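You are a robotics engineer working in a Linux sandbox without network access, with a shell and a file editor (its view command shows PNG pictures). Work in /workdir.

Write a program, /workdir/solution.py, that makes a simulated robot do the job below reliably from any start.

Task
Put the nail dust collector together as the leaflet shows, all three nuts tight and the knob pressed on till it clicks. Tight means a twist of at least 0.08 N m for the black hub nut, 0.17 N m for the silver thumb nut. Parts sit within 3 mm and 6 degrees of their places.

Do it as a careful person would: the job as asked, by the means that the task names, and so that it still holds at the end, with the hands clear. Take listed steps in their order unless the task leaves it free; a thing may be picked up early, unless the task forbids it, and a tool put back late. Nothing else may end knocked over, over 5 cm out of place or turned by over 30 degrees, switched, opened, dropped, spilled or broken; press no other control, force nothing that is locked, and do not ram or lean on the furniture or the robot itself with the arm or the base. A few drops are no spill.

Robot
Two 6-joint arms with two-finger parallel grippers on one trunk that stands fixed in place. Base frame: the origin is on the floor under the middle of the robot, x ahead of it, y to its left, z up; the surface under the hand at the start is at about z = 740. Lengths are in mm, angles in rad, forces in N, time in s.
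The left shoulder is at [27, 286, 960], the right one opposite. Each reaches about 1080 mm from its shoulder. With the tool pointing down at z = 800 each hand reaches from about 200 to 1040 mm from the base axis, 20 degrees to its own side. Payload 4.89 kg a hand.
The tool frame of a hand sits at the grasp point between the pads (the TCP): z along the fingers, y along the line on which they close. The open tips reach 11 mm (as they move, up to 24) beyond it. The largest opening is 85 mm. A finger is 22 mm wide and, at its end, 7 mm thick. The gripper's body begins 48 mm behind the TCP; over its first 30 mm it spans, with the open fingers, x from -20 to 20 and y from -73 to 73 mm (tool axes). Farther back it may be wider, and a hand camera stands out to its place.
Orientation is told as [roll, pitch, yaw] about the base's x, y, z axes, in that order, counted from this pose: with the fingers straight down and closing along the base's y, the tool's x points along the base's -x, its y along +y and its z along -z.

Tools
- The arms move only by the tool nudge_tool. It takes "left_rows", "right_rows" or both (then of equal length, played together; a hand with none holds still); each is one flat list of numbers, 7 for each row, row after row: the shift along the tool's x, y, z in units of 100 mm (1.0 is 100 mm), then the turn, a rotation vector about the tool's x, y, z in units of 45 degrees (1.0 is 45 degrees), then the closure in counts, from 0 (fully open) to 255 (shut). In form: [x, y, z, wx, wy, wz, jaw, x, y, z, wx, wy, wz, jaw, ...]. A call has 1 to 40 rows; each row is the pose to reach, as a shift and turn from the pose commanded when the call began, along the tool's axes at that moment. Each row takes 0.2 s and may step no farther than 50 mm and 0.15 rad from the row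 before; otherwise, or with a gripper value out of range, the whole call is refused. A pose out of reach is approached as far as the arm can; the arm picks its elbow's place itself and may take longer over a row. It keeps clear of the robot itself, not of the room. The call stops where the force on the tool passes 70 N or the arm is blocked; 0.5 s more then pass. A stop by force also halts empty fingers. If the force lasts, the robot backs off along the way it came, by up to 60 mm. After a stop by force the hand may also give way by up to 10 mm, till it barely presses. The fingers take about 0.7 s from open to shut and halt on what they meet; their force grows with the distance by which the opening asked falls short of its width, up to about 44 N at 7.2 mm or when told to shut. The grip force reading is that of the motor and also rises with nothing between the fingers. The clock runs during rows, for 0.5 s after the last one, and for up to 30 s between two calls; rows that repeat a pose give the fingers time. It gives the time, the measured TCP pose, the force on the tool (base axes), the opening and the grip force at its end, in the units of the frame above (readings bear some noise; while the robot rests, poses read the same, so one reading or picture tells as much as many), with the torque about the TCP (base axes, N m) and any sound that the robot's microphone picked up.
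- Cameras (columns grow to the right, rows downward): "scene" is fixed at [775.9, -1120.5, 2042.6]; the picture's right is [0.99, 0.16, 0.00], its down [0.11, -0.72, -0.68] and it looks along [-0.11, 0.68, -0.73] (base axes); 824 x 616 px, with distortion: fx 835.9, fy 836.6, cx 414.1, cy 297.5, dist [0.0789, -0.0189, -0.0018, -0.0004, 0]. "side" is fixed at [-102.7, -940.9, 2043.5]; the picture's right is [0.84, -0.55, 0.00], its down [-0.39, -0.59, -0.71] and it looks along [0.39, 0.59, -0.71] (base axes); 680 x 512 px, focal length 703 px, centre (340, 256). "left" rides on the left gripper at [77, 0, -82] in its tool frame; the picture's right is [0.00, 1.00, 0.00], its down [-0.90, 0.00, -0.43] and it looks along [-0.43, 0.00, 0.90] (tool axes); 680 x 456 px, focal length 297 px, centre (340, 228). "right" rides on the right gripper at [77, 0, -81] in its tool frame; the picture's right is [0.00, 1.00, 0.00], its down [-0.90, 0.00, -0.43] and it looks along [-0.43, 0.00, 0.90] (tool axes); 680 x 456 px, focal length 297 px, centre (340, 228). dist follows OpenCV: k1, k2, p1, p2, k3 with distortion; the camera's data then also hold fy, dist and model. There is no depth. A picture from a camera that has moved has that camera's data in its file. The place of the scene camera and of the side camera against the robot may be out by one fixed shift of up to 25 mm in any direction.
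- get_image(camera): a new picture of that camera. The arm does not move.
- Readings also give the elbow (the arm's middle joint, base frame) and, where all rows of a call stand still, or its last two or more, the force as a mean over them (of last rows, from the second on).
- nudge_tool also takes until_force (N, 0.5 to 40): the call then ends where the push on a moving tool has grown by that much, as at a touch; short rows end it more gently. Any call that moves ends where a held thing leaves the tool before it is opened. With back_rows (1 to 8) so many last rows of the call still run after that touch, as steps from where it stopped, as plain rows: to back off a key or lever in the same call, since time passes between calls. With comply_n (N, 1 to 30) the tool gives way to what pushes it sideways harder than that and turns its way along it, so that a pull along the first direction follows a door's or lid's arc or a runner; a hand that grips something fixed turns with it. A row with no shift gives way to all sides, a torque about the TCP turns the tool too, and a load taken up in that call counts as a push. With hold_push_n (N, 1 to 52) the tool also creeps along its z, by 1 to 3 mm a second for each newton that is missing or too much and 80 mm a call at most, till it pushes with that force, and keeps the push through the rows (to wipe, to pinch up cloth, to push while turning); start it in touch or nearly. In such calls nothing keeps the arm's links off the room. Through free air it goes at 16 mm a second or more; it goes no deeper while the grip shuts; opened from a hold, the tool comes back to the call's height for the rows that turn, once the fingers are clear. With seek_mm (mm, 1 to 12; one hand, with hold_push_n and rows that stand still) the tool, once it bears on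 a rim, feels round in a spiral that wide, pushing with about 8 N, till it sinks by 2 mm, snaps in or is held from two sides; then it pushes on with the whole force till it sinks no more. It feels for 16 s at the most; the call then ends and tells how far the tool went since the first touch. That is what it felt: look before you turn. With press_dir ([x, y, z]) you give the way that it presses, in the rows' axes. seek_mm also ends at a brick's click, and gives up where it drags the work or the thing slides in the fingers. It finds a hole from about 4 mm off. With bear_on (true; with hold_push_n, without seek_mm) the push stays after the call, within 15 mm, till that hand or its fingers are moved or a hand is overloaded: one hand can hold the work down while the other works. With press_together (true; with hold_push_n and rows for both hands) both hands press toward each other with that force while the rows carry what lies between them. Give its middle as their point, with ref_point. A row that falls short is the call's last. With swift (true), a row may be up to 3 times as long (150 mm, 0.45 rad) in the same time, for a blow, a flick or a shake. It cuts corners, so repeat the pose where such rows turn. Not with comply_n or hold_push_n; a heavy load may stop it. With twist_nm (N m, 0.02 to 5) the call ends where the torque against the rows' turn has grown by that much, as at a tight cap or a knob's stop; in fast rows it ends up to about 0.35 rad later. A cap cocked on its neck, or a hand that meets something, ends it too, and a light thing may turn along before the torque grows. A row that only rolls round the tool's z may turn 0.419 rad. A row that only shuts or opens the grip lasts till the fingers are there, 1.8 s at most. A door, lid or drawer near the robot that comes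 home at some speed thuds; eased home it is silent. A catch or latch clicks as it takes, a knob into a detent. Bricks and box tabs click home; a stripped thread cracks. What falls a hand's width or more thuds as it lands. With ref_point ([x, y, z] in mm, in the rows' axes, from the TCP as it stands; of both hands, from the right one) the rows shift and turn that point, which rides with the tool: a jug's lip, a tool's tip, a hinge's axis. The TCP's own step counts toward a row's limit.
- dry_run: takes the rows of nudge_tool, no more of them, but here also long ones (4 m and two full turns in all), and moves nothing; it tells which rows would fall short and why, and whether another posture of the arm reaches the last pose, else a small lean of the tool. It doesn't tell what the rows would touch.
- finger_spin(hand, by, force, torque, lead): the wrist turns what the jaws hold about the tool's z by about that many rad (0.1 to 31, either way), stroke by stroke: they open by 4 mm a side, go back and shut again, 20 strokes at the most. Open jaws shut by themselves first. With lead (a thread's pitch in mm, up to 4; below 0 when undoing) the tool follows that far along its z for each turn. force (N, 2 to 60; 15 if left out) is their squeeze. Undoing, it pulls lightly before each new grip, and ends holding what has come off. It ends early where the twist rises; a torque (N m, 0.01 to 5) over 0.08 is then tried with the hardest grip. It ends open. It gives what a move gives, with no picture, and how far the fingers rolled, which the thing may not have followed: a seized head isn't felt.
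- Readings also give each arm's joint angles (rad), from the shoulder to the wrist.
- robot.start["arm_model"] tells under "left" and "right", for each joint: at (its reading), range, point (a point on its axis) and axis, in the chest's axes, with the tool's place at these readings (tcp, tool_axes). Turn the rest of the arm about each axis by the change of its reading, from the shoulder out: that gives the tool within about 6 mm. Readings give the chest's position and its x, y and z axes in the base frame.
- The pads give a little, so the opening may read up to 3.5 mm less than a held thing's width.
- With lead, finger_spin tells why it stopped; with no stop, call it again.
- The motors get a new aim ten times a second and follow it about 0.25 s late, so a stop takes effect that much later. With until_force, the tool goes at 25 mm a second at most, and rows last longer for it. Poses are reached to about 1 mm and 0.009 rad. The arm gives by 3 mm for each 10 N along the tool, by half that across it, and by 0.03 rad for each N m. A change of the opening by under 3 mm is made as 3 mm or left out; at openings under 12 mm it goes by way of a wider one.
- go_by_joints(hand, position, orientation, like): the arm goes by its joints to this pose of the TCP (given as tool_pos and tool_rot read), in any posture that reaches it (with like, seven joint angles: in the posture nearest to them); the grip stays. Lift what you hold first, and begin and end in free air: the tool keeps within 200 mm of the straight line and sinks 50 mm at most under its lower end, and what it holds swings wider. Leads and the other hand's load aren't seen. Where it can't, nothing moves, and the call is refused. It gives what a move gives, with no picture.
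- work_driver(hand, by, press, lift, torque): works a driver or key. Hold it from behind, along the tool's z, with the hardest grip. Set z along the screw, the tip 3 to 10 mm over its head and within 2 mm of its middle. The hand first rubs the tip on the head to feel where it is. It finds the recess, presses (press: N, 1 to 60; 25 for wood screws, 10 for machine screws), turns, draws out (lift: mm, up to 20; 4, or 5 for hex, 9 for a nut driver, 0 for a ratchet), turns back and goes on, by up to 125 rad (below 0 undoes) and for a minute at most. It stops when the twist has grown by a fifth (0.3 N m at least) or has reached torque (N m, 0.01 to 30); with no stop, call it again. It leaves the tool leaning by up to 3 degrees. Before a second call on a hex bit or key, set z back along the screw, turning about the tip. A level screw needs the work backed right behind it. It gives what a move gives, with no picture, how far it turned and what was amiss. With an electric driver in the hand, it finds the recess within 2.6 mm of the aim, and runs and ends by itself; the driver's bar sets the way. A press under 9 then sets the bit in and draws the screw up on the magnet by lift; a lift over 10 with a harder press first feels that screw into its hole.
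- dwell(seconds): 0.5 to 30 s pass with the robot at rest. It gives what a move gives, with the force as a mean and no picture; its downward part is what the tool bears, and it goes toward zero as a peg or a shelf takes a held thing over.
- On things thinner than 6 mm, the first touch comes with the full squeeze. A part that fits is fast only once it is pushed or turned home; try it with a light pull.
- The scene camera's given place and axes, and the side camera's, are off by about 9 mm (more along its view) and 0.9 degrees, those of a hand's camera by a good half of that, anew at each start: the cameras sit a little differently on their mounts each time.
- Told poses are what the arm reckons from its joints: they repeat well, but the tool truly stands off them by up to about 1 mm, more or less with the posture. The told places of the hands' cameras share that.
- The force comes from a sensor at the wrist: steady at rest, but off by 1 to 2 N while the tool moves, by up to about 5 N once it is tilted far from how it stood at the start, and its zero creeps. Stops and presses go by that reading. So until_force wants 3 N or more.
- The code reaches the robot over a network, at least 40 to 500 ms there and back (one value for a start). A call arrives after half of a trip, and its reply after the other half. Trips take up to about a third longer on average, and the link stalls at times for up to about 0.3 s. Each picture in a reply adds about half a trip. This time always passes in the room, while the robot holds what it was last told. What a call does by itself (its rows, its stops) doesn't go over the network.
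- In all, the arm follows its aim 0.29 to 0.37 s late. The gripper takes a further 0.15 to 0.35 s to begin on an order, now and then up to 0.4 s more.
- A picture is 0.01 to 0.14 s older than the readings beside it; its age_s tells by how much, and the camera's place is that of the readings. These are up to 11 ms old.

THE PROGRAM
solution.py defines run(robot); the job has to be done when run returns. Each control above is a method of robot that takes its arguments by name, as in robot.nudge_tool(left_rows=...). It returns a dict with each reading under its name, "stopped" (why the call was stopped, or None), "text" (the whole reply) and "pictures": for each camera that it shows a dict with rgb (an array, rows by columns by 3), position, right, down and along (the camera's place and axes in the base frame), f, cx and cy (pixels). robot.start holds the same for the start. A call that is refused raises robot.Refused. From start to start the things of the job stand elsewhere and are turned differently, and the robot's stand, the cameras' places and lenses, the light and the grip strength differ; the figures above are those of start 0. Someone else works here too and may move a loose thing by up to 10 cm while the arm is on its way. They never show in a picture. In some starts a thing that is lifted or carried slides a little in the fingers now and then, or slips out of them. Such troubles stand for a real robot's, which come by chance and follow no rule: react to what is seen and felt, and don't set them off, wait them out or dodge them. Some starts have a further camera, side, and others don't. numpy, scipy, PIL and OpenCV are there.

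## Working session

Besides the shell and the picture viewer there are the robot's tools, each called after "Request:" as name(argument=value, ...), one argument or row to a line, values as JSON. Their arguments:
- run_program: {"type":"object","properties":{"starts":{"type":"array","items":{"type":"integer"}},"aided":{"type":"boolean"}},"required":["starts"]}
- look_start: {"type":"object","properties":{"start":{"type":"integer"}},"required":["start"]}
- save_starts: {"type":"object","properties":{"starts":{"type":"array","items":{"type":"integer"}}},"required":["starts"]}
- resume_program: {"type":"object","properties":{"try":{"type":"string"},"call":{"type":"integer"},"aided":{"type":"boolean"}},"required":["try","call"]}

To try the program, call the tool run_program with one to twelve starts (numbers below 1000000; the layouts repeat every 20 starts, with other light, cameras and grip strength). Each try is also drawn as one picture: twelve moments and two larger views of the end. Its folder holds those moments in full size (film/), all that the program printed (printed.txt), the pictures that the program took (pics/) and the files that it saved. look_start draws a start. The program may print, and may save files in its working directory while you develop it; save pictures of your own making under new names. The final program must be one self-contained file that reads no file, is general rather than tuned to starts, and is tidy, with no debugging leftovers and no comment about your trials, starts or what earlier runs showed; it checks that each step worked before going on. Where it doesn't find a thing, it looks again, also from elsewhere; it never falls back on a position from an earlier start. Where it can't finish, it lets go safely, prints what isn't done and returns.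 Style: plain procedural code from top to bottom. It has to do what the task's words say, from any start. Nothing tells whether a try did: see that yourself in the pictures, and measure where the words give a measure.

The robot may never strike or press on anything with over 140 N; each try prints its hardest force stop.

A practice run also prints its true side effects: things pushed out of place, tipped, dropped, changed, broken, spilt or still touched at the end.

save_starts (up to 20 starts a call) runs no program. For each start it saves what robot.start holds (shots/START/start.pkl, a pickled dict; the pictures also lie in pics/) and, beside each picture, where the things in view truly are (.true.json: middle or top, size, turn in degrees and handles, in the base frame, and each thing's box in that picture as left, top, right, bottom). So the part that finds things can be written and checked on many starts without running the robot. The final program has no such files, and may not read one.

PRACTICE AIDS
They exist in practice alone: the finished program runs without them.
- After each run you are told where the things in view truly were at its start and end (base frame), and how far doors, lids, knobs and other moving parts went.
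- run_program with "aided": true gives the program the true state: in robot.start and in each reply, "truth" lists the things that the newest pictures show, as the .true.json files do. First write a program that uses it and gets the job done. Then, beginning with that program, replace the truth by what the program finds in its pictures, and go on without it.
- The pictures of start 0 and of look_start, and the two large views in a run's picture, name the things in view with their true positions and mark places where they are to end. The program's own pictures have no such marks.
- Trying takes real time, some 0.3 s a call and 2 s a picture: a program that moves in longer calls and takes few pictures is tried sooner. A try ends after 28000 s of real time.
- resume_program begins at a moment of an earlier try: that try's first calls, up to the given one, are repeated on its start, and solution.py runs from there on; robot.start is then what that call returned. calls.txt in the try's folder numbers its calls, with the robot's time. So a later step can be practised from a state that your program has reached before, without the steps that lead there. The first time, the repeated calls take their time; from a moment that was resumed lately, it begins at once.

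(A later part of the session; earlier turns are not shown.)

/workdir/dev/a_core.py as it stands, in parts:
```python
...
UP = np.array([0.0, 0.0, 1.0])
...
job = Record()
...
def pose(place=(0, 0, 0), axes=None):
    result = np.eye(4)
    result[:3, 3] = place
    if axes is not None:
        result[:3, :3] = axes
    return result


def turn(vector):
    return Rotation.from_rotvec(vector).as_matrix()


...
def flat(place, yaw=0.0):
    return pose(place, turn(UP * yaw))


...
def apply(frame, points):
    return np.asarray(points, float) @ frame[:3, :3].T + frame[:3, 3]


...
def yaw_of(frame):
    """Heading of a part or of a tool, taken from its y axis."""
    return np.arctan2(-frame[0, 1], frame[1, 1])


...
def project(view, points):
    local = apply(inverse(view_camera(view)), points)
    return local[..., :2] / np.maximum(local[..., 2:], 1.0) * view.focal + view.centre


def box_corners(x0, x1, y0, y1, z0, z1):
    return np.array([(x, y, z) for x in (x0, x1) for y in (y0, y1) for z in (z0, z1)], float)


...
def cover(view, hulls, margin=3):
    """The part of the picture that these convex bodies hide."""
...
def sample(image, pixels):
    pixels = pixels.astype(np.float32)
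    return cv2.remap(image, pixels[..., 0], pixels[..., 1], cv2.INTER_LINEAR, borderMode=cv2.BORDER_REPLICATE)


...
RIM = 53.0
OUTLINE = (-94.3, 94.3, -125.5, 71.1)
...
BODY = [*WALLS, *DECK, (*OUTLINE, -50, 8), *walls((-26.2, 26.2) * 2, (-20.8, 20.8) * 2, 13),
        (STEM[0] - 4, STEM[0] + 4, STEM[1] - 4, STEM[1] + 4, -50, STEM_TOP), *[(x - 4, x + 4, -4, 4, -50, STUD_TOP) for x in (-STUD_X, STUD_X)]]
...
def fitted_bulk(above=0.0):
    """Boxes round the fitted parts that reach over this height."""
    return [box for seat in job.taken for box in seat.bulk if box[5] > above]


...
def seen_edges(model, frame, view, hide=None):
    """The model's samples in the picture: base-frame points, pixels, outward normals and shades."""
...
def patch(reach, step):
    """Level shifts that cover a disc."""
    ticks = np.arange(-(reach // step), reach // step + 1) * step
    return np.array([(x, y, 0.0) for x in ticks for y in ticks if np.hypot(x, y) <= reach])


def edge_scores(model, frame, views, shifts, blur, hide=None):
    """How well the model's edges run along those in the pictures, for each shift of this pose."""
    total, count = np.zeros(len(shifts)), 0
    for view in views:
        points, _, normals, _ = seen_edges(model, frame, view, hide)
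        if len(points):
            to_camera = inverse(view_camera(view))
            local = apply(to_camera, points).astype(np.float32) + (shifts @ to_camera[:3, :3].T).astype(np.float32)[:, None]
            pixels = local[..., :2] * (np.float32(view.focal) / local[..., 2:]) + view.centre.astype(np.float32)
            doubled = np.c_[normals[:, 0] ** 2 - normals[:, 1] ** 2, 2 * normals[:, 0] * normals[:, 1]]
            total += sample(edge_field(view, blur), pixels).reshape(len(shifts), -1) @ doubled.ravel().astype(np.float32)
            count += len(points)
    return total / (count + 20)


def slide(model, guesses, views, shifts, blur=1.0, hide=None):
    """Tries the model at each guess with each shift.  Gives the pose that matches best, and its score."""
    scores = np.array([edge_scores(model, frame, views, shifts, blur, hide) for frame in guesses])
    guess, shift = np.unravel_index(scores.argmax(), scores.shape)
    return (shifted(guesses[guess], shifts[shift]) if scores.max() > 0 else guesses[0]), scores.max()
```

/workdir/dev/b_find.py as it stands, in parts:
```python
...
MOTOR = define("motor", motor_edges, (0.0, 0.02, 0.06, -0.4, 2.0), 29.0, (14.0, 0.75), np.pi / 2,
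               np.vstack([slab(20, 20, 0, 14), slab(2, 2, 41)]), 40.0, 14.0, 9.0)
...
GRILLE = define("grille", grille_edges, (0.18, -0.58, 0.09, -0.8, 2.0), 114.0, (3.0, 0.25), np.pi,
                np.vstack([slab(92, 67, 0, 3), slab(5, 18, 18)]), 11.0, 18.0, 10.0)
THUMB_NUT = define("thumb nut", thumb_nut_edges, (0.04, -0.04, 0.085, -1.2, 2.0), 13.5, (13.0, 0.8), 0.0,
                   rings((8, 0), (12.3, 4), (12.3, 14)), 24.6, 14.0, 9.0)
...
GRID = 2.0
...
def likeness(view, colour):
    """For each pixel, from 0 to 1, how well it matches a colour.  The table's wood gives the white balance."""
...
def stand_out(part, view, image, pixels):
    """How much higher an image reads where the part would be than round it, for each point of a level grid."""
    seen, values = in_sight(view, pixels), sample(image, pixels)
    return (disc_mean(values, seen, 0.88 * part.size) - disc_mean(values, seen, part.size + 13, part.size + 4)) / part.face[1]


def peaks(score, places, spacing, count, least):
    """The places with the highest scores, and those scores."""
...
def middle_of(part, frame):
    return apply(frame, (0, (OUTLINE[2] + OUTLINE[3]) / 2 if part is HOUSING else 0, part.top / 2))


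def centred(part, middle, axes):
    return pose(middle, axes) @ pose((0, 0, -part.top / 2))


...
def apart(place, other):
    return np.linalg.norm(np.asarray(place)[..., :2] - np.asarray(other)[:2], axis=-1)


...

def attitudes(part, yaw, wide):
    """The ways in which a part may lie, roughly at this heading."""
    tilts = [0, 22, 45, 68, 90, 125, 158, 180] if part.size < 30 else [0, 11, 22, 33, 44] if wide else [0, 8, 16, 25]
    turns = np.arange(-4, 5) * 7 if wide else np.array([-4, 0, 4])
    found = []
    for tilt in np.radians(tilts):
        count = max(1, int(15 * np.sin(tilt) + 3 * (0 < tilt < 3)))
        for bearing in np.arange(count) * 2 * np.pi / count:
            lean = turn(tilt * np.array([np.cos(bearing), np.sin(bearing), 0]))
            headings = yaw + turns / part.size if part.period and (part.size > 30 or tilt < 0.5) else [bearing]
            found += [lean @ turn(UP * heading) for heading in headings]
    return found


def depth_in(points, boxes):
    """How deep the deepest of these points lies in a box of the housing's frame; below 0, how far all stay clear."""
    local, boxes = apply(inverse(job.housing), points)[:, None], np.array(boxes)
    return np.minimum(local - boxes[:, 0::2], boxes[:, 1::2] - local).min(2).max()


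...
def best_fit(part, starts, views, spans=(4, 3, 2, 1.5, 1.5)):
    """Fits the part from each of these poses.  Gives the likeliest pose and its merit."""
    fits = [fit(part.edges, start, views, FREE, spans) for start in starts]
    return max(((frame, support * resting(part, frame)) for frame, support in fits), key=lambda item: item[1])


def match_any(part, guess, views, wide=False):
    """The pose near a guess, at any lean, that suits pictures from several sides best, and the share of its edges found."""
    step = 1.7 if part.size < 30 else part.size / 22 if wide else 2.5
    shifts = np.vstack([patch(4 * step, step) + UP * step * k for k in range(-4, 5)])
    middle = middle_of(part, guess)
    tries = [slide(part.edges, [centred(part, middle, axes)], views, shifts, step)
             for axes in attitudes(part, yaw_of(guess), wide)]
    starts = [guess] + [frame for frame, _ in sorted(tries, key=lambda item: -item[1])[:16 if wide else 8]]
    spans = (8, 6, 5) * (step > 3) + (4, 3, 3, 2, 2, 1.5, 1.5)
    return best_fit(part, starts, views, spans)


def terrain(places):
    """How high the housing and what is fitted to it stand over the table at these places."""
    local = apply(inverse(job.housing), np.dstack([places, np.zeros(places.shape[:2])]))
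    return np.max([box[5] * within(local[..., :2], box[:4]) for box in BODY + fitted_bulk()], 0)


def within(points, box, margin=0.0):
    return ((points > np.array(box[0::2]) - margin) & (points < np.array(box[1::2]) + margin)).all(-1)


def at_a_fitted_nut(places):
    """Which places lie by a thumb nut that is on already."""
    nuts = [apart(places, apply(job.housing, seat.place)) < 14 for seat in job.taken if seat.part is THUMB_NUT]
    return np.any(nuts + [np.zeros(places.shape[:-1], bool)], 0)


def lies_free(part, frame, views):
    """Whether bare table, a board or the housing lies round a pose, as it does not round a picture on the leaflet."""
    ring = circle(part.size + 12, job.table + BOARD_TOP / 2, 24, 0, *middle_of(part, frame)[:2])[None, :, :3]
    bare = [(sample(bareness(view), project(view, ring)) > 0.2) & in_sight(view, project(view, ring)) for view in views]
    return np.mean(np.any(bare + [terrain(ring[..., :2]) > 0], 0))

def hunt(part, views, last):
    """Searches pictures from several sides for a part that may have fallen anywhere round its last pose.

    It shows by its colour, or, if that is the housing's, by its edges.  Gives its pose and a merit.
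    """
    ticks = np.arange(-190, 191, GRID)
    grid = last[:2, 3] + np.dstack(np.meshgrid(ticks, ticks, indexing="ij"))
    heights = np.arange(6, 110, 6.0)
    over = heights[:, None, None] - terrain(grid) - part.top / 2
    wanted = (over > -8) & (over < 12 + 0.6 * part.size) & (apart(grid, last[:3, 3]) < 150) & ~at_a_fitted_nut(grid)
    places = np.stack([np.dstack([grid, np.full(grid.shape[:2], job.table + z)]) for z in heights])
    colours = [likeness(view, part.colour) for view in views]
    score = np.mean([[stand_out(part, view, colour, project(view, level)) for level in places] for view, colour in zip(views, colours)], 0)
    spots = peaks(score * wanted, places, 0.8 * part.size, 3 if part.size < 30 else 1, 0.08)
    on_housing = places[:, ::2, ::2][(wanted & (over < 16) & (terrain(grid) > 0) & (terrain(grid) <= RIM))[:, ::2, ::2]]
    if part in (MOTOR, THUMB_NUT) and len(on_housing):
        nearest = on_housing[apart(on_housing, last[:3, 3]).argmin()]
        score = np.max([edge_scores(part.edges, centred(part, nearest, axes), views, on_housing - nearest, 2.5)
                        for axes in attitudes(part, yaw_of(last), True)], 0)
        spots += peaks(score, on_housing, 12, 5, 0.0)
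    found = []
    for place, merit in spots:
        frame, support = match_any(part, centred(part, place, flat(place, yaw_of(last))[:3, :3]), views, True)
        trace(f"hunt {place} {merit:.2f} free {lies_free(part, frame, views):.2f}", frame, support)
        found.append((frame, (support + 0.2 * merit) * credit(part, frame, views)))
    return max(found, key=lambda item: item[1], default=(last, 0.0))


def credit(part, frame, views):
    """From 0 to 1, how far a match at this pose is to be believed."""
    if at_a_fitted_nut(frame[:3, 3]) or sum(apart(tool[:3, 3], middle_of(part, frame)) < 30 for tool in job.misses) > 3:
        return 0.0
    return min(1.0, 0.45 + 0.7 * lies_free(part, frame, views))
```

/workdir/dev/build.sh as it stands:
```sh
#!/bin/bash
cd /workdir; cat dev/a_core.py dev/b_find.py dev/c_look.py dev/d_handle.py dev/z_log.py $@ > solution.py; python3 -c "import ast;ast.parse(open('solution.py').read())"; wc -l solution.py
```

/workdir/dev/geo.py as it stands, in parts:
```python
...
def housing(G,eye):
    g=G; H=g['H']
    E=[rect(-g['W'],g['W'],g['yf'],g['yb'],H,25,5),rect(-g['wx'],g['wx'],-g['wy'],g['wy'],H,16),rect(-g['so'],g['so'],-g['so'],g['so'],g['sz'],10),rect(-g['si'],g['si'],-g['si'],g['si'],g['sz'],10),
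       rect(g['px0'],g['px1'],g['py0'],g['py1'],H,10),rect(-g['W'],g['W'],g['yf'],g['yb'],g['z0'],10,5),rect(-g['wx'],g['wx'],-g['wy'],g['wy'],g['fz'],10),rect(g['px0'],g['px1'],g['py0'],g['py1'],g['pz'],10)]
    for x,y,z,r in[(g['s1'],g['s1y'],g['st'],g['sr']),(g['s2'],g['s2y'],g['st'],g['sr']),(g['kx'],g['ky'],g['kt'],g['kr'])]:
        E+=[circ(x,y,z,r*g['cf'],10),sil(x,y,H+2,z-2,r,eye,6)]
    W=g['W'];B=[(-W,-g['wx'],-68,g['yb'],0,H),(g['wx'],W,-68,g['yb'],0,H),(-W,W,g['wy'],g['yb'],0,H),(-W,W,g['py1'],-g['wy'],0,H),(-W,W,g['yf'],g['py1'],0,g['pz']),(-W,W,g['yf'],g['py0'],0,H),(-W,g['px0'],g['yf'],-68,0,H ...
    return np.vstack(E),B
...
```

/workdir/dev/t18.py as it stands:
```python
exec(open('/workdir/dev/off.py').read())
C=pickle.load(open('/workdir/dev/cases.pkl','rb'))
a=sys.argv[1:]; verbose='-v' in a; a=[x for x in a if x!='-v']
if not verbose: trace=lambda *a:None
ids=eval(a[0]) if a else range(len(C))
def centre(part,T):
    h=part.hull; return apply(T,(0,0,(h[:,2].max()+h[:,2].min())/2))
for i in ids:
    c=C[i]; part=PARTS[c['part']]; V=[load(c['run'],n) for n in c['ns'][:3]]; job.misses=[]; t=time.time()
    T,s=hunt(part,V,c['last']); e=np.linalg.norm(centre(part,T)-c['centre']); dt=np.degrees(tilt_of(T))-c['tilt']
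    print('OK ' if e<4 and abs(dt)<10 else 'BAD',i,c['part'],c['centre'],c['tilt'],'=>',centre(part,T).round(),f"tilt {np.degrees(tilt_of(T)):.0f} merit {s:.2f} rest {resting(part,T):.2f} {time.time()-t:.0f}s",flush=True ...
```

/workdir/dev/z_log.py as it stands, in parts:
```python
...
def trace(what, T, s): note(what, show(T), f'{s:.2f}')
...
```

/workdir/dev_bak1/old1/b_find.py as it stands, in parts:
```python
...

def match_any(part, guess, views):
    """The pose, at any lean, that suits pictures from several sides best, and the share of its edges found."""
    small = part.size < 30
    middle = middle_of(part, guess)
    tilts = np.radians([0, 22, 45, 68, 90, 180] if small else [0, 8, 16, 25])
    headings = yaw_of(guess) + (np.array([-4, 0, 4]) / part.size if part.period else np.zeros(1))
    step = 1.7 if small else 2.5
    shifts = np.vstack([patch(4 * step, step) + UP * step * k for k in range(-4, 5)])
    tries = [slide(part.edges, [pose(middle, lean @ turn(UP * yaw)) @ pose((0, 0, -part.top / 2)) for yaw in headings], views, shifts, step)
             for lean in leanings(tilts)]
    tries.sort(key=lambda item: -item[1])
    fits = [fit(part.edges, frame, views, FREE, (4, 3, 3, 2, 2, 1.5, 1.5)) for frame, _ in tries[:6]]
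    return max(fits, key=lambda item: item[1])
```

View /workdir/dev/m1.png

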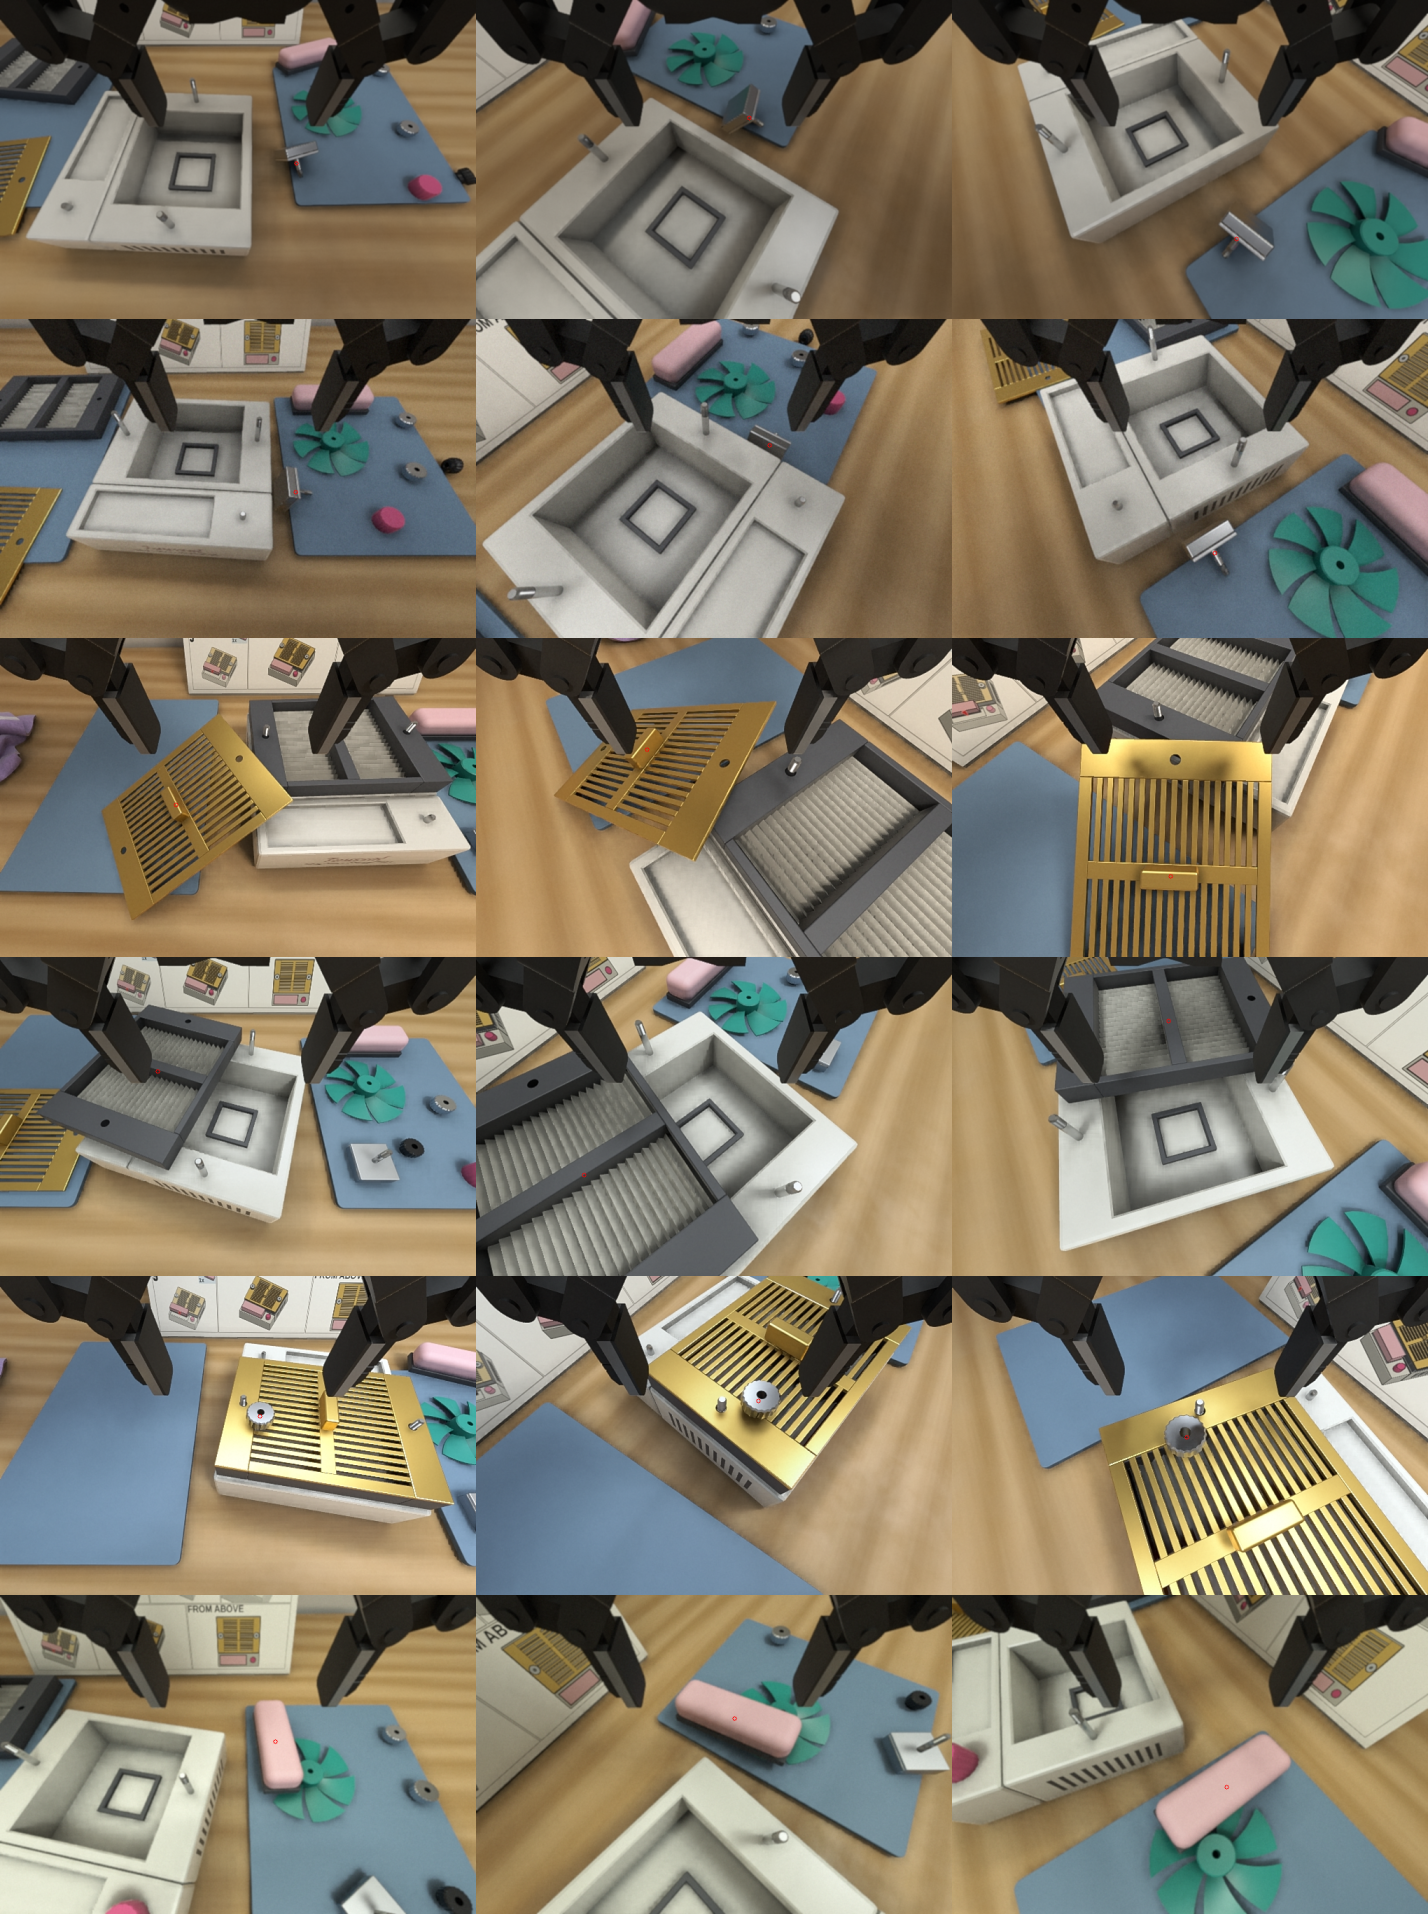

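```bash
cd /workdir; python3 - <<'E'
p='dev/b_find.py'; s=open(p).read()
old=s[s.index("def attitudes("):s.index("def depth_in(")]
new='''def attitudes(part, yaw, wide):
    """The ways in which a part may lie, roughly at this heading."""
    tilts = [0, 22, 45, 68, 90, 108, 125, 158, 180] if part.size < 30 else [0, 8, 16, 24, 33, 44][:6 if wide else 4]
    turns = np.arange(-8, 9) * 7 if wide and part.size > 30 else np.arange(-3, 4) * 7 if wide else np.array([-4, 0, 4])
    found = []
    for tilt in np.radians(tilts):
        count = max(1, int((26 if part.period else 15) * np.sin(tilt) + 3 * (0 < tilt < 3)))
        for bearing in np.arange(count) * 2 * np.pi / count:
            lean = turn(tilt * np.array([np.cos(bearing), np.sin(bearing), 0]))
            headings = yaw + turns / part.size if part.period and (part.size > 30 or tilt < 0.5) else [bearing]
            found += [lean @ turn(UP * heading) for heading in headings]
    return found


'''
s=s.replace(old,new)
old=s[s.index("def match_any("):s.index("def within(")]
new='''def match_any(part, guess, views, wide=False):
    """The pose near a guess, at any lean, that suits pictures from several sides best, and its merit."""
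    step = 1.7 if part.size < 30 else 2.5
    shifts = np.vstack([patch(4 * step, step) + UP * step * k for k in range(-4, 5)])
    tries = [slide(part.edges, [centred(part, middle_of(part, guess), axes)], views, shifts, step)
             for axes in attitudes(part, yaw_of(guess), wide)]
    starts = [guess] + [frame for frame, _ in sorted(tries, key=lambda item: -item[1])[:16 if wide else 8]]
    return best_fit(part, starts, views, (4, 3, 3, 2, 2, 1.5, 1.5))


def match_fallen(part, views, places, yaw, step, count):
    """Lets the part down at each of these places in each attitude.  Gives the poses, far apart, whose edges match best."""
    ticks = np.arange(-300, 301, GRID)
    relief = terrain(places.mean(0) + np.dstack(np.meshgrid(ticks, ticks))).astype(np.float32)
    tries = []
    for axes in attitudes(part, yaw, True):
        frame = centred(part, [*places.mean(0), job.table + 40], axes)
        hull = apply(frame, part.hull)
        under = sample(relief, (places[:, None] - 2 * places.mean(0) + hull[:, :2] + 300) / GRID)
        shifts = np.c_[places - places.mean(0), (job.table + under - hull[:, 2]).max(1)]
        shifts = np.vstack([shifts + UP * step * k for k in range(3 if part.size > 30 else 1)])
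        tries.append(slide(part.edges, [frame], views, shifts, 0.8 * step))
    return [frame for frame, _ in sorted(tries, key=lambda item: -item[1])[:count]]


def terrain(places):
    """How high the housing and what is fitted to it stand over the table at these places."""
    local = (places - job.housing[:2, 3]) @ job.housing[:2, :2]
    return np.max([box[5] * within(local, box[:4]) for box in BODY + fitted_bulk()], 0)


'''
s=s.replace(old,new)
old=s[s.index("def hunt("):s.index("def credit(")]
new='''def hunt(part, views, last):
    """Searches pictures from several sides for a part that may have fallen anywhere round its last pose.

    It shows by its colour or, where that is also the housing's, by its edges.  Gives its pose and a merit.
    """
    ticks = np.arange(-190, 191, GRID)
    grid = last[:2, 3] + np.dstack(np.meshgrid(ticks, ticks, indexing="ij"))
    heights, ground = np.arange(6, 110, 6.0), terrain(grid)
    over = heights[:, None, None] - ground - part.top / 2
    wanted = (over > -8) & (over < 12 + 0.6 * part.size) & (apart(grid, last[:3, 3]) < 150) & ~at_a_fitted_nut(grid)
    places = np.stack([np.dstack([grid, np.full(grid.shape[:2], job.table + z)]) for z in heights])
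    pale, score = part in (MOTOR, THUMB_NUT), 0
    for view in views:
        colour = likeness(view, part.colour) * ~cover(view, [apply(job.housing, box_corners(*OUTLINE, 0, ground.max().clip(RIM, 77)))] * pale)
        score += np.array([stand_out(part, view, colour, project(view, level)) for level in places]) * wanted / len(views)
    found = []
    if part.size > 30:
        region = grid[::2, ::2][(score.max(0) > 0.65 * score.max())[::2, ::2]]
        found += [best_fit(part, match_fallen(part, views, region, yaw_of(last), 4.0, 30), views, (8, 6, 5, 4, 3, 2, 1.5, 1.5))] if len(region) else []
    else:
        for place, _ in peaks(score, places, 0.8 * part.size, 4, 0.05):
            found.append(match_any(part, centred(part, place, flat(place, yaw_of(last))[:3, :3]), views, True))
    for corner in box_corners(-47, 47, -76, 22, 0, 0)[::2] if pale else []:
        region = grid[(ground > 0) & wanted.any(0) & (apart(grid, apply(job.housing, corner)) < 68)]
        found += [best_fit(part, match_fallen(part, views, region, yaw_of(last), 2.0, 10), views)] if len(region) else []
    for frame, merit in found: trace(f"hunt credit {credit(part, frame, views):.2f}", frame, merit)
    return max(((frame, merit * credit(part, frame, views)) for frame, merit in found), key=lambda item: item[1], default=(last, 0.0))


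'''
s=s.replace(old,new)
open(p,'w').write(s)
E
(python3 dev/t18.py "[11,14,25,0,6]" -v > /tmp/a.txt 2>&1 &  python3 dev/t18.py "[12,15,28,19,20]" -v > /tmp/b.txt 2>&1; wait); cat /tmp/a.txt /tmp/b.txt
```

```text
hunt credit 1.00 [657.3  -97.42 764.05] yaw 111.9 tilt 58.9 0.51
hunt credit 1.00 [ 639.02 -102.08  774.22] yaw -73.3 tilt 115.2 0.42
hunt credit 1.00 [668.39 -91.82 772.92] yaw 108.5 tilt 123.0 0.79
hunt credit 1.00 [ 684.52 -109.62  743.52] yaw 38.2 tilt 10.3 0.18
hunt credit 1.00 [677.55  49.75 770.85] yaw 81.8 tilt 125.8 0.37
hunt credit 1.00 [637.91  31.39 751.99] yaw -2.3 tilt 12.8 0.49
hunt credit 1.00 [587.59  91.24 816.14] yaw -179.7 tilt 124.2 0.38
hunt credit 1.00 [637.49  24.5  753.75] yaw 86.8 tilt 2.6 0.48
OK  11 motor [651. -96. 761.] 123 => [652. -97. 762.] tilt 123 merit 0.79 rest 1.00 51s
/workdir/dev/a_core.py:594: RuntimeWarning: divide by zero encountered in divide
  pixels = local[..., :2] * (np.float32(view.focal) / local[..., 2:]) + view.centre.astype(np.float32)
hunt credit 1.00 [676.29 213.68 785.12] yaw 121.5 tilt 23.1 0.81
OK  14 grille [675. 217. 793.] 23 => [674. 217. 793.] tilt 23 merit 0.81 rest 1.00 82s
hunt credit 1.00 [512.68 304.3  749.97] yaw -3.3 tilt 85.9 0.33
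hunt credit 1.00 [714.37 272.87 746.95] yaw -159.4 tilt 58.1 0.37
hunt credit 1.00 [713.62 272.45 747.6 ] yaw -165.6 tilt 53.8 0.37
hunt credit 1.00 [745.7  277.21 765.36] yaw 0.4 tilt 91.3 0.34
hunt credit 1.00 [639.76 132.87 832.22] yaw 74.4 tilt 109.6 0.55
hunt credit 1.00 [603.59 139.23 824.02] yaw 83.1 tilt 47.4 0.49
hunt credit 1.00 [653.81 188.1  823.88] yaw 83.2 tilt 42.2 0.52
hunt credit 1.00 [612.69 217.19 817.29] yaw -0.0 tilt 1.6 0.84
OK  25 thumb nut [614. 217. 824.] 0 => [613. 217. 824.] tilt 2 merit 0.84 rest 1.00 28s
hunt credit 0.86 [713.56  64.09 844.17] yaw -90.2 tilt 122.4 0.64
hunt credit 0.95 [704.91 -38.17 813.98] yaw -13.5 tilt 25.3 0.31
hunt credit 0.80 [721.18  48.98 833.11] yaw -90.9 tilt 123.0 0.55
hunt credit 0.74 [725.55  -0.13 823.29] yaw -22.6 tilt 8.1 0.40
hunt credit 1.00 [576.83  -7.22 792.05] yaw -0.2 tilt 10.4 0.89
hunt credit 1.00 [630.25  82.73 747.29] yaw -11.0 tilt 0.4 0.52
hunt credit 1.00 [620.32  -7.64 793.5 ] yaw -9.1 tilt 3.0 0.47
hunt credit 1.00 [628.24  81.12 756.5 ] yaw -8.3 tilt 17.4 0.44
OK  0 motor [577.  -3. 811.] 10 => [577.  -4. 812.] tilt 10 merit 0.89 rest 1.00 70s
hunt credit 1.00 [754.36 129.72 796.19] yaw 140.1 tilt 44.3 0.83
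OK  6 fan [756. 136. 802.] 43 => [755. 135. 802.] tilt 44 merit 0.83 rest 1.00 3s
hunt credit 1.00 [579.76 -81.84 747.27] yaw -9.7 tilt 8.1 0.35
hunt credit 1.00 [572.67 -72.16 770.73] yaw 145.4 tilt 93.2 0.45
hunt credit 1.00 [573.52 -56.16 768.66] yaw 120.5 tilt 92.3 0.48
hunt credit 0.97 [604.23 -90.31 738.04] yaw -2.6 tilt 1.4 0.23
hunt credit 1.00 [575.13  28.3  812.56] yaw 177.8 tilt 154.7 0.49
hunt credit 1.00 [620.46  33.64 754.66] yaw -4.3 tilt 21.5 0.53
hunt credit 1.00 [603.66  -1.92 805.98] yaw 176.7 tilt 177.7 0.46
hunt credit 1.00 [620.46  33.64 754.66] yaw -4.3 tilt 21.5 0.53
BAD 12 motor [572. -88. 758.] 104 => [613.  35. 774.] tilt 22 merit 0.53 rest 1.00 55s
/workdir/dev/a_core.py:594: RuntimeWarning: divide by zero encountered in divide
  pixels = local[..., :2] * (np.float32(view.focal) / local[..., 2:]) + view.centre.astype(np.float32)
hunt credit 0.77 [683.61 163.56 794.45] yaw 159.1 tilt 0.2 0.83
OK  15 filter [683. 163. 804.] 0 => [684. 164. 804.] tilt 0 merit 0.64 rest 1.00 103s
hunt credit 0.97 [778.99 -11.18 753.42] yaw -177.4 tilt 5.8 0.91
OK  28 pad [781. -12. 770.] 5 => [781. -12. 770.] tilt 6 merit 0.89 rest 1.00 14s
hunt credit 0.00 [719.25  53.36 853.38] yaw 84.0 tilt 124.3 0.60
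hunt credit 1.00 [567.51  33.33 838.75] yaw -12.2 tilt 129.6 0.41
hunt credit 1.00 [549.55  38.83 838.57] yaw -12.2 tilt 129.3 0.39
hunt credit 1.00 [586.55 236.63 750.08] yaw -180.0 tilt 64.2 0.33
hunt credit 1.00 [665.54  80.79 826.85] yaw 179.3 tilt 62.6 0.51
hunt credit 1.00 [659.5   70.48 835.94] yaw 158.8 tilt 113.2 0.52
hunt credit 1.00 [601.98 119.86 822.98] yaw 166.1 tilt 43.8 0.51
hunt credit 1.00 [598.03 111.14 827.67] yaw -22.6 tilt 69.6 0.44
BAD 19 thumb nut [579.  82. 830.] 90 => [657.  64. 833.] tilt 113 merit 0.52 rest 1.00 28s
hunt credit 0.83 [842.89 139.43 796.79] yaw 43.7 tilt 32.2 0.46
BAD 20 filter [875. 188. 777.] 24 => [848. 139. 805.] tilt 32 merit 0.38 rest 0.99 79s
```

```bash
cd /workdir; python3 - <<'E'
p='dev/a_core.py'; s=open(p).read()
s=s.replace('''        points, _, normals, _ = seen_edges(model, frame, view, hide)
        if len(points):
''','''        points, _, normals, _ = seen_edges(model, frame, view, hide)
        if len(points):
            points, normals = points[::thin], normals[::thin]
''').replace('def edge_scores(model, frame, views, shifts, blur, hide=None):','def edge_scores(model, frame, views, shifts, blur, hide, thin):')
s=s.replace("(np.float32(view.focal) / local[..., 2:])","(np.float32(view.focal) / np.maximum(local[..., 2:], 1))")
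s=s.replace("return total / (count + 20)","return total / (count + 20 / thin)")
s=s.replace("def slide(model, guesses, views, shifts, blur=1.0, hide=None):","def slide(model, guesses, views, shifts, blur=1.0, hide=None, thin=1):").replace("shifts, blur, hide) for frame in guesses","shifts, blur, hide, thin) for frame in guesses")
open(p,'w').write(s)
p='dev/b_find.py'; s=open(p).read()
old=s[s.index("def match_fallen("):s.index("def terrain(")]
new='''def match_fallen(part, views, places, yaw, step):
    """Lets the part down at each of these places in each attitude.  Gives the pose that suits the pictures best, and its merit."""
    ticks, middle = np.arange(-300, 301, GRID), places.mean(0)
    relief = terrain(middle + np.dstack(np.meshgrid(ticks, ticks))).astype(np.float32)
    levels = np.arange(0, 3 if terrain(places).all() and part.size < 30 else 14, 1.5 * step)
    tries = []
    for axes in attitudes(part, yaw, True):
        frame = centred(part, [*middle, job.table + 20 + terrain(places).mean()], axes)
        hull = apply(frame, part.hull)
        under = sample(relief, (places[:, None] + hull[:, :2] - 2 * middle + 300) / GRID)
        shifts = np.c_[places - middle, (job.table + under - hull[:, 2]).max(1)]
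        tries.append(slide(part.edges, [frame], views, np.vstack([shifts + UP * z for z in levels]), 0.8 * step, thin=2))
    starts = [frame for frame, _ in sorted(tries, key=lambda item: -item[1])[:25]]
    return best_fit(part, starts, views, (8, 6, 5) * (step > 3) + (4, 3, 3, 2, 2, 1.5, 1.5))


'''
s=s.replace(old,new)
old=s[s.index("def hunt("):s.index("def credit(")]
new='''def hunt(part, views, last):
    """Searches pictures from several sides for a part that may have fallen anywhere round its last pose.

    It shows by its colour or, where that is also the housing's, by its edges.  Gives its pose and a merit.
    """
    ticks = np.arange(-200, 201, GRID)
    grid = last[:2, 3] + np.dstack(np.meshgrid(ticks, ticks, indexing="ij"))
    heights, ground = np.arange(6, 110, 6.0), terrain(grid)
    over = heights[:, None, None] - ground - part.top / 2
    wanted = (over > -8) & (over < 12 + 0.6 * part.size) & (apart(grid, last[:3, 3]) < 180) & ~at_a_fitted_nut(grid)
    places = np.stack([np.dstack([grid, np.full(grid.shape[:2], job.table + z)]) for z in heights])
    pale, score = part in (MOTOR, THUMB_NUT), 0
    for view in views:
        colour = likeness(view, part.colour)
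        beside = colour * ~cover(view, [apply(job.housing, box_corners(*OUTLINE, 0, ground.max().clip(RIM, 77)))] * pale)
        score += np.array([stand_out(part, view, colour if z > 40 else beside, project(view, level)) for z, level in zip(heights, places)])
    score *= wanted / len(views)
    if part.size > 30:
        step, regions = 5.0, [score.max(0) > 0.6 * score.max()]
    else:
        spots = [place for side in (ground > 0, ground == 0) for place, _ in peaks(score * side, places, 20, 3, 0.1)]
        step, regions = 2.0, [apart(grid, place) < 6 + part.size / 2 for place in spots]
        regions += [(ground > 0) & (apart(grid, apply(job.housing, (x, y, 0))) < 68) for x in (-47, 47) for y in (-76, 22) if pale]
    thinned = np.s_[::3, ::3] if part.size > 30 else np.s_[:]
    regions = [grid[thinned][(region & wanted.any(0))[thinned]] for region in regions]
    found = [match_fallen(part, views, region, yaw_of(last), step) for region in regions if len(region)]
    for frame, merit in found: trace(f"hunt credit {credit(part, frame, views):.2f}", frame, merit)
    return max(((frame, merit * credit(part, frame, views)) for frame, merit in found), key=lambda item: item[1], default=(last, 0.0))


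'''
s=s.replace(old,new)
old=s[s.index("def match_any("):s.index("def match_fallen(")]
new='''def match_any(part, guess, views):
    """The pose near a guess, at any lean, that suits pictures from several sides best, and its merit."""
    step = 1.7 if part.size < 30 else 2.5
    shifts = np.vstack([patch(4 * step, step) + UP * step * k for k in range(-4, 5)])
    tries = [slide(part.edges, [centred(part, middle_of(part, guess), axes)], views, shifts, step, thin=2)
             for axes in attitudes(part, yaw_of(guess), False)]
    starts = [guess] + [frame for frame, _ in sorted(tries, key=lambda item: -item[1])[:8]]
    return best_fit(part, starts, views, (4, 3, 3, 2, 2, 1.5, 1.5))


'''
s=s.replace(old,new)
open(p,'w').write(s)
E
(python3 dev/t18.py "range(0,41,2)" > /tmp/a.txt 2>&1 &  python3 dev/t18.py "range(1,41,2)" > /tmp/b.txt 2>&1; wait); cat /tmp/a.txt /tmp/b.txt | sort -k2 -n
```

```text
OK  0 motor [577.  -3. 811.] 10 => [577.  -4. 812.] tilt 11 merit 0.92 rest 1.00 25s
OK  1 motor [582.  -6. 814.] 0 => [582.  -6. 815.] tilt 0 merit 0.92 rest 1.00 25s
OK  2 fan [637.  86. 770.] 0 => [637.  86. 770.] tilt 3 merit 0.74 rest 1.00 1s
OK  3 hub nut [648. 134. 774.] 170 => [648. 134. 774.] tilt 174 merit 0.66 rest 1.00 6s
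OK  4 motor [598. -28. 768.] 0 => [597. -29. 768.] tilt 0 merit 0.92 rest 1.00 20s
OK  5 motor [616.  -7. 768.] 0 => [615.  -8. 768.] tilt 0 merit 0.92 rest 1.00 25s
OK  6 fan [756. 136. 802.] 43 => [755. 135. 801.] tilt 41 merit 0.66 rest 1.00 1s
OK  7 fan [771. 155. 782.] 36 => [771. 154. 782.] tilt 33 merit 0.82 rest 1.00 1s
OK  8 hub nut [741. 105. 800.] 0 => [740. 104. 800.] tilt 3 merit 0.81 rest 1.00 6s
OK  9 hub nut [763. 173. 791.] 0 => [762. 172. 790.] tilt 4 merit 0.76 rest 1.00 6s
OK  10 motor [659. -64. 764.] 12 => [660. -65. 765.] tilt 12 merit 0.88 rest 1.00 32s
OK  11 motor [651. -96. 761.] 123 => [652. -97. 762.] tilt 123 merit 0.79 rest 1.00 34s
OK  12 motor [572. -88. 758.] 104 => [572. -88. 758.] tilt 104 merit 0.76 rest 1.00 31s
OK  13 filter [838. 353. 758.] 0 => [838. 354. 758.] tilt 0 merit 0.92 rest 1.00 12s
BAD 14 grille [675. 217. 793.] 23 => [670. 215. 793.] tilt 24 merit 0.43 rest 1.00 11s
OK  15 filter [683. 163. 804.] 0 => [684. 164. 804.] tilt 0 merit 0.64 rest 1.00 13s
OK  16 grille [646.  79. 823.] 0 => [646.  79. 825.] tilt 0 merit 0.80 rest 1.00 13s
BAD 17 thumb nut [ 714. -218.  755.] 0 => [ 670. -189.  755.] tilt 6 merit 0.80 rest 1.00 5s
OK  18 thumb nut [721.  57. 830.] 0 => [720.  57. 831.] tilt 2 merit 0.86 rest 1.00 15s
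OK  19 thumb nut [579.  82. 830.] 90 => [578.  81. 830.] tilt 87 merit 0.61 rest 1.00 14s
BAD 20 filter [875. 188. 777.] 24 => [851. 141. 803.] tilt 32 merit 0.30 rest 0.90 19s
OK  21 filter [707. 348. 758.] 0 => [706. 348. 758.] tilt 0 merit 0.84 rest 1.00 12s
BAD 22 grille [622. 155. 823.] 0 => [637. 152. 824.] tilt 1 merit 0.50 rest 1.00 9s
OK  23 thumb nut [649. 114. 824.] 0 => [648. 114. 824.] tilt 2 merit 0.86 rest 1.00 13s
OK  24 thumb nut [641. 186. 824.] 0 => [640. 185. 824.] tilt 1 merit 0.84 rest 1.00 11s
OK  25 thumb nut [614. 217. 824.] 0 => [613. 217. 824.] tilt 3 merit 0.85 rest 1.00 11s
OK  26 knob [ 672. -165.  756.] 180 => [ 671. -167.  755.] tilt 180 merit 0.91 rest 1.00 4s
OK  27 knob [618.  84. 802.] 0 => [618.  85. 803.] tilt 0 merit 0.89 rest 1.00 6s
OK  28 pad [781. -12. 770.] 5 => [781. -12. 770.] tilt 6 merit 0.89 rest 1.00 5s
OK  29 pad [635. 193. 803.] 0 => [635. 194. 804.] tilt 4 merit 0.83 rest 1.00 6s
OK  30 knob [664. -64. 748.] 180 => [665. -65. 749.] tilt 179 merit 0.88 rest 1.00 4s
OK  31 knob [394. -52. 753.] 90 => [394. -54. 754.] tilt 92 merit 0.85 rest 1.00 3s
OK  32 pad [607. -10. 810.] 0 => [609. -11. 811.] tilt 1 merit 0.85 rest 1.00 5s
OK  33 pad [594.  -2. 807.] 11 => [595.  -3. 807.] tilt 11 merit 0.78 rest 1.00 5s
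OK  34 knob [ 641. -190.  770.] 0 => [ 641. -191.  771.] tilt 1 merit 0.62 rest 0.75 3s
OK  35 knob [ 663. -124.  754.] 34 => [ 664. -125.  754.] tilt 36 merit 0.89 rest 1.00 4s
OK  36 pad [ 756. -126.  764.] 15 => [ 757. -127.  764.] tilt 15 merit 0.81 rest 1.00 5s
OK  37 knob [681.  42. 802.] 0 => [681.  42. 803.] tilt 1 merit 0.95 rest 1.00 5s
OK  38 knob [701. -12. 800.] 90 => [701. -13. 800.] tilt 91 merit 0.83 rest 1.00 5s
OK  39 pad [720. -64. 810.] 0 => [721. -64. 811.] tilt 0 merit 0.92 rest 1.00 6s
OK  40 pad [699. -19. 803.] 0 => [699. -18. 804.] tilt 1 merit 0.91 rest 1.00 5s
```

```bash
cd /workdir; python3 - <<'E'
p='dev/b_find.py'; s=open(p).read()
old=s[s.index("    if part.size > 30:\n        step, regions"):s.index("    for frame, merit in found: trace")]
new='''    spots = [spot for side in (ground > 0, ground == 0) for spot in peaks(score * side, places, 20, 3 if part.size < 30 else 1, 0.1)]
    regions = [(apart(grid, place) < 6 + part.size / 2) & (score.max(0) > 0.5 * merit * (part.size > 30)) for place, merit in spots]
    regions += [(ground > 0) & (apart(grid, apply(job.housing, (x, y, 0))) < 68) for x in (-47, 47) for y in (-76, 22) if pale]
    every = 1 if part.size < 30 else 2
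    regions = [grid[::every, ::every][(region & wanted.any(0))[::every, ::every]] for region in regions]
    found = [match_fallen(part, views, region, yaw_of(last), every * GRID) for region in regions if len(region)]
'''
s=s.replace(old,new)
s=s.replace("0.8 * step, thin=2))","0.8 * step, thin=1 if part is GRILLE else 2))")
open(p,'w').write(s)
E
(python3 dev/t18.py "[14,20,13,16,6,28,12]" > /tmp/a.txt 2>&1 &  python3 dev/t18.py "[22,15,21,7,36,11,19,25]" > /tmp/b.txt 2>&1; wait); cat /tmp/a.txt /tmp/b.txt | sort -k2 -n
```

```text
Still running in the background as job /tmp/bash_jobs.1000/f5136f6cbfe4 (pid 5341).
```

```bash
cat /tmp/bash_jobs.1000/f5136f6cbfe4/stdout
```

```text
OK  6 fan [756. 136. 802.] 43 => [755. 135. 802.] tilt 44 merit 0.79 rest 1.00 2s
OK  7 fan [771. 155. 782.] 36 => [771. 154. 782.] tilt 33 merit 0.82 rest 1.00 2s
OK  11 motor [651. -96. 761.] 123 => [652. -97. 762.] tilt 123 merit 0.79 rest 1.00 55s
OK  12 motor [572. -88. 758.] 104 => [572. -88. 758.] tilt 104 merit 0.76 rest 1.00 35s
OK  13 filter [838. 353. 758.] 0 => [838. 354. 758.] tilt 0 merit 0.92 rest 1.00 77s
OK  14 grille [675. 217. 793.] 23 => [674. 217. 793.] tilt 23 merit 0.81 rest 1.00 217s
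OK  15 filter [683. 163. 804.] 0 => [684. 164. 804.] tilt 0 merit 0.64 rest 1.00 110s
OK  16 grille [646.  79. 823.] 0 => [646.  79. 825.] tilt 0 merit 0.80 rest 1.00 138s
OK  19 thumb nut [579.  82. 830.] 90 => [578.  81. 830.] tilt 87 merit 0.61 rest 1.00 22s
OK  20 filter [875. 188. 777.] 24 => [876. 187. 777.] tilt 24 merit 0.61 rest 1.00 102s
OK  21 filter [707. 348. 758.] 0 => [706. 348. 758.] tilt 0 merit 0.85 rest 1.00 102s
OK  22 grille [622. 155. 823.] 0 => [621. 155. 824.] tilt 0 merit 0.85 rest 1.00 183s
OK  25 thumb nut [614. 217. 824.] 0 => [613. 217. 824.] tilt 3 merit 0.85 rest 1.00 17s
OK  28 pad [781. -12. 770.] 5 => [781. -12. 770.] tilt 6 merit 0.89 rest 1.00 9s
OK  36 pad [ 756. -126.  764.] 15 => [ 757. -127.  764.] tilt 15 merit 0.81 rest 1.00 24s
```

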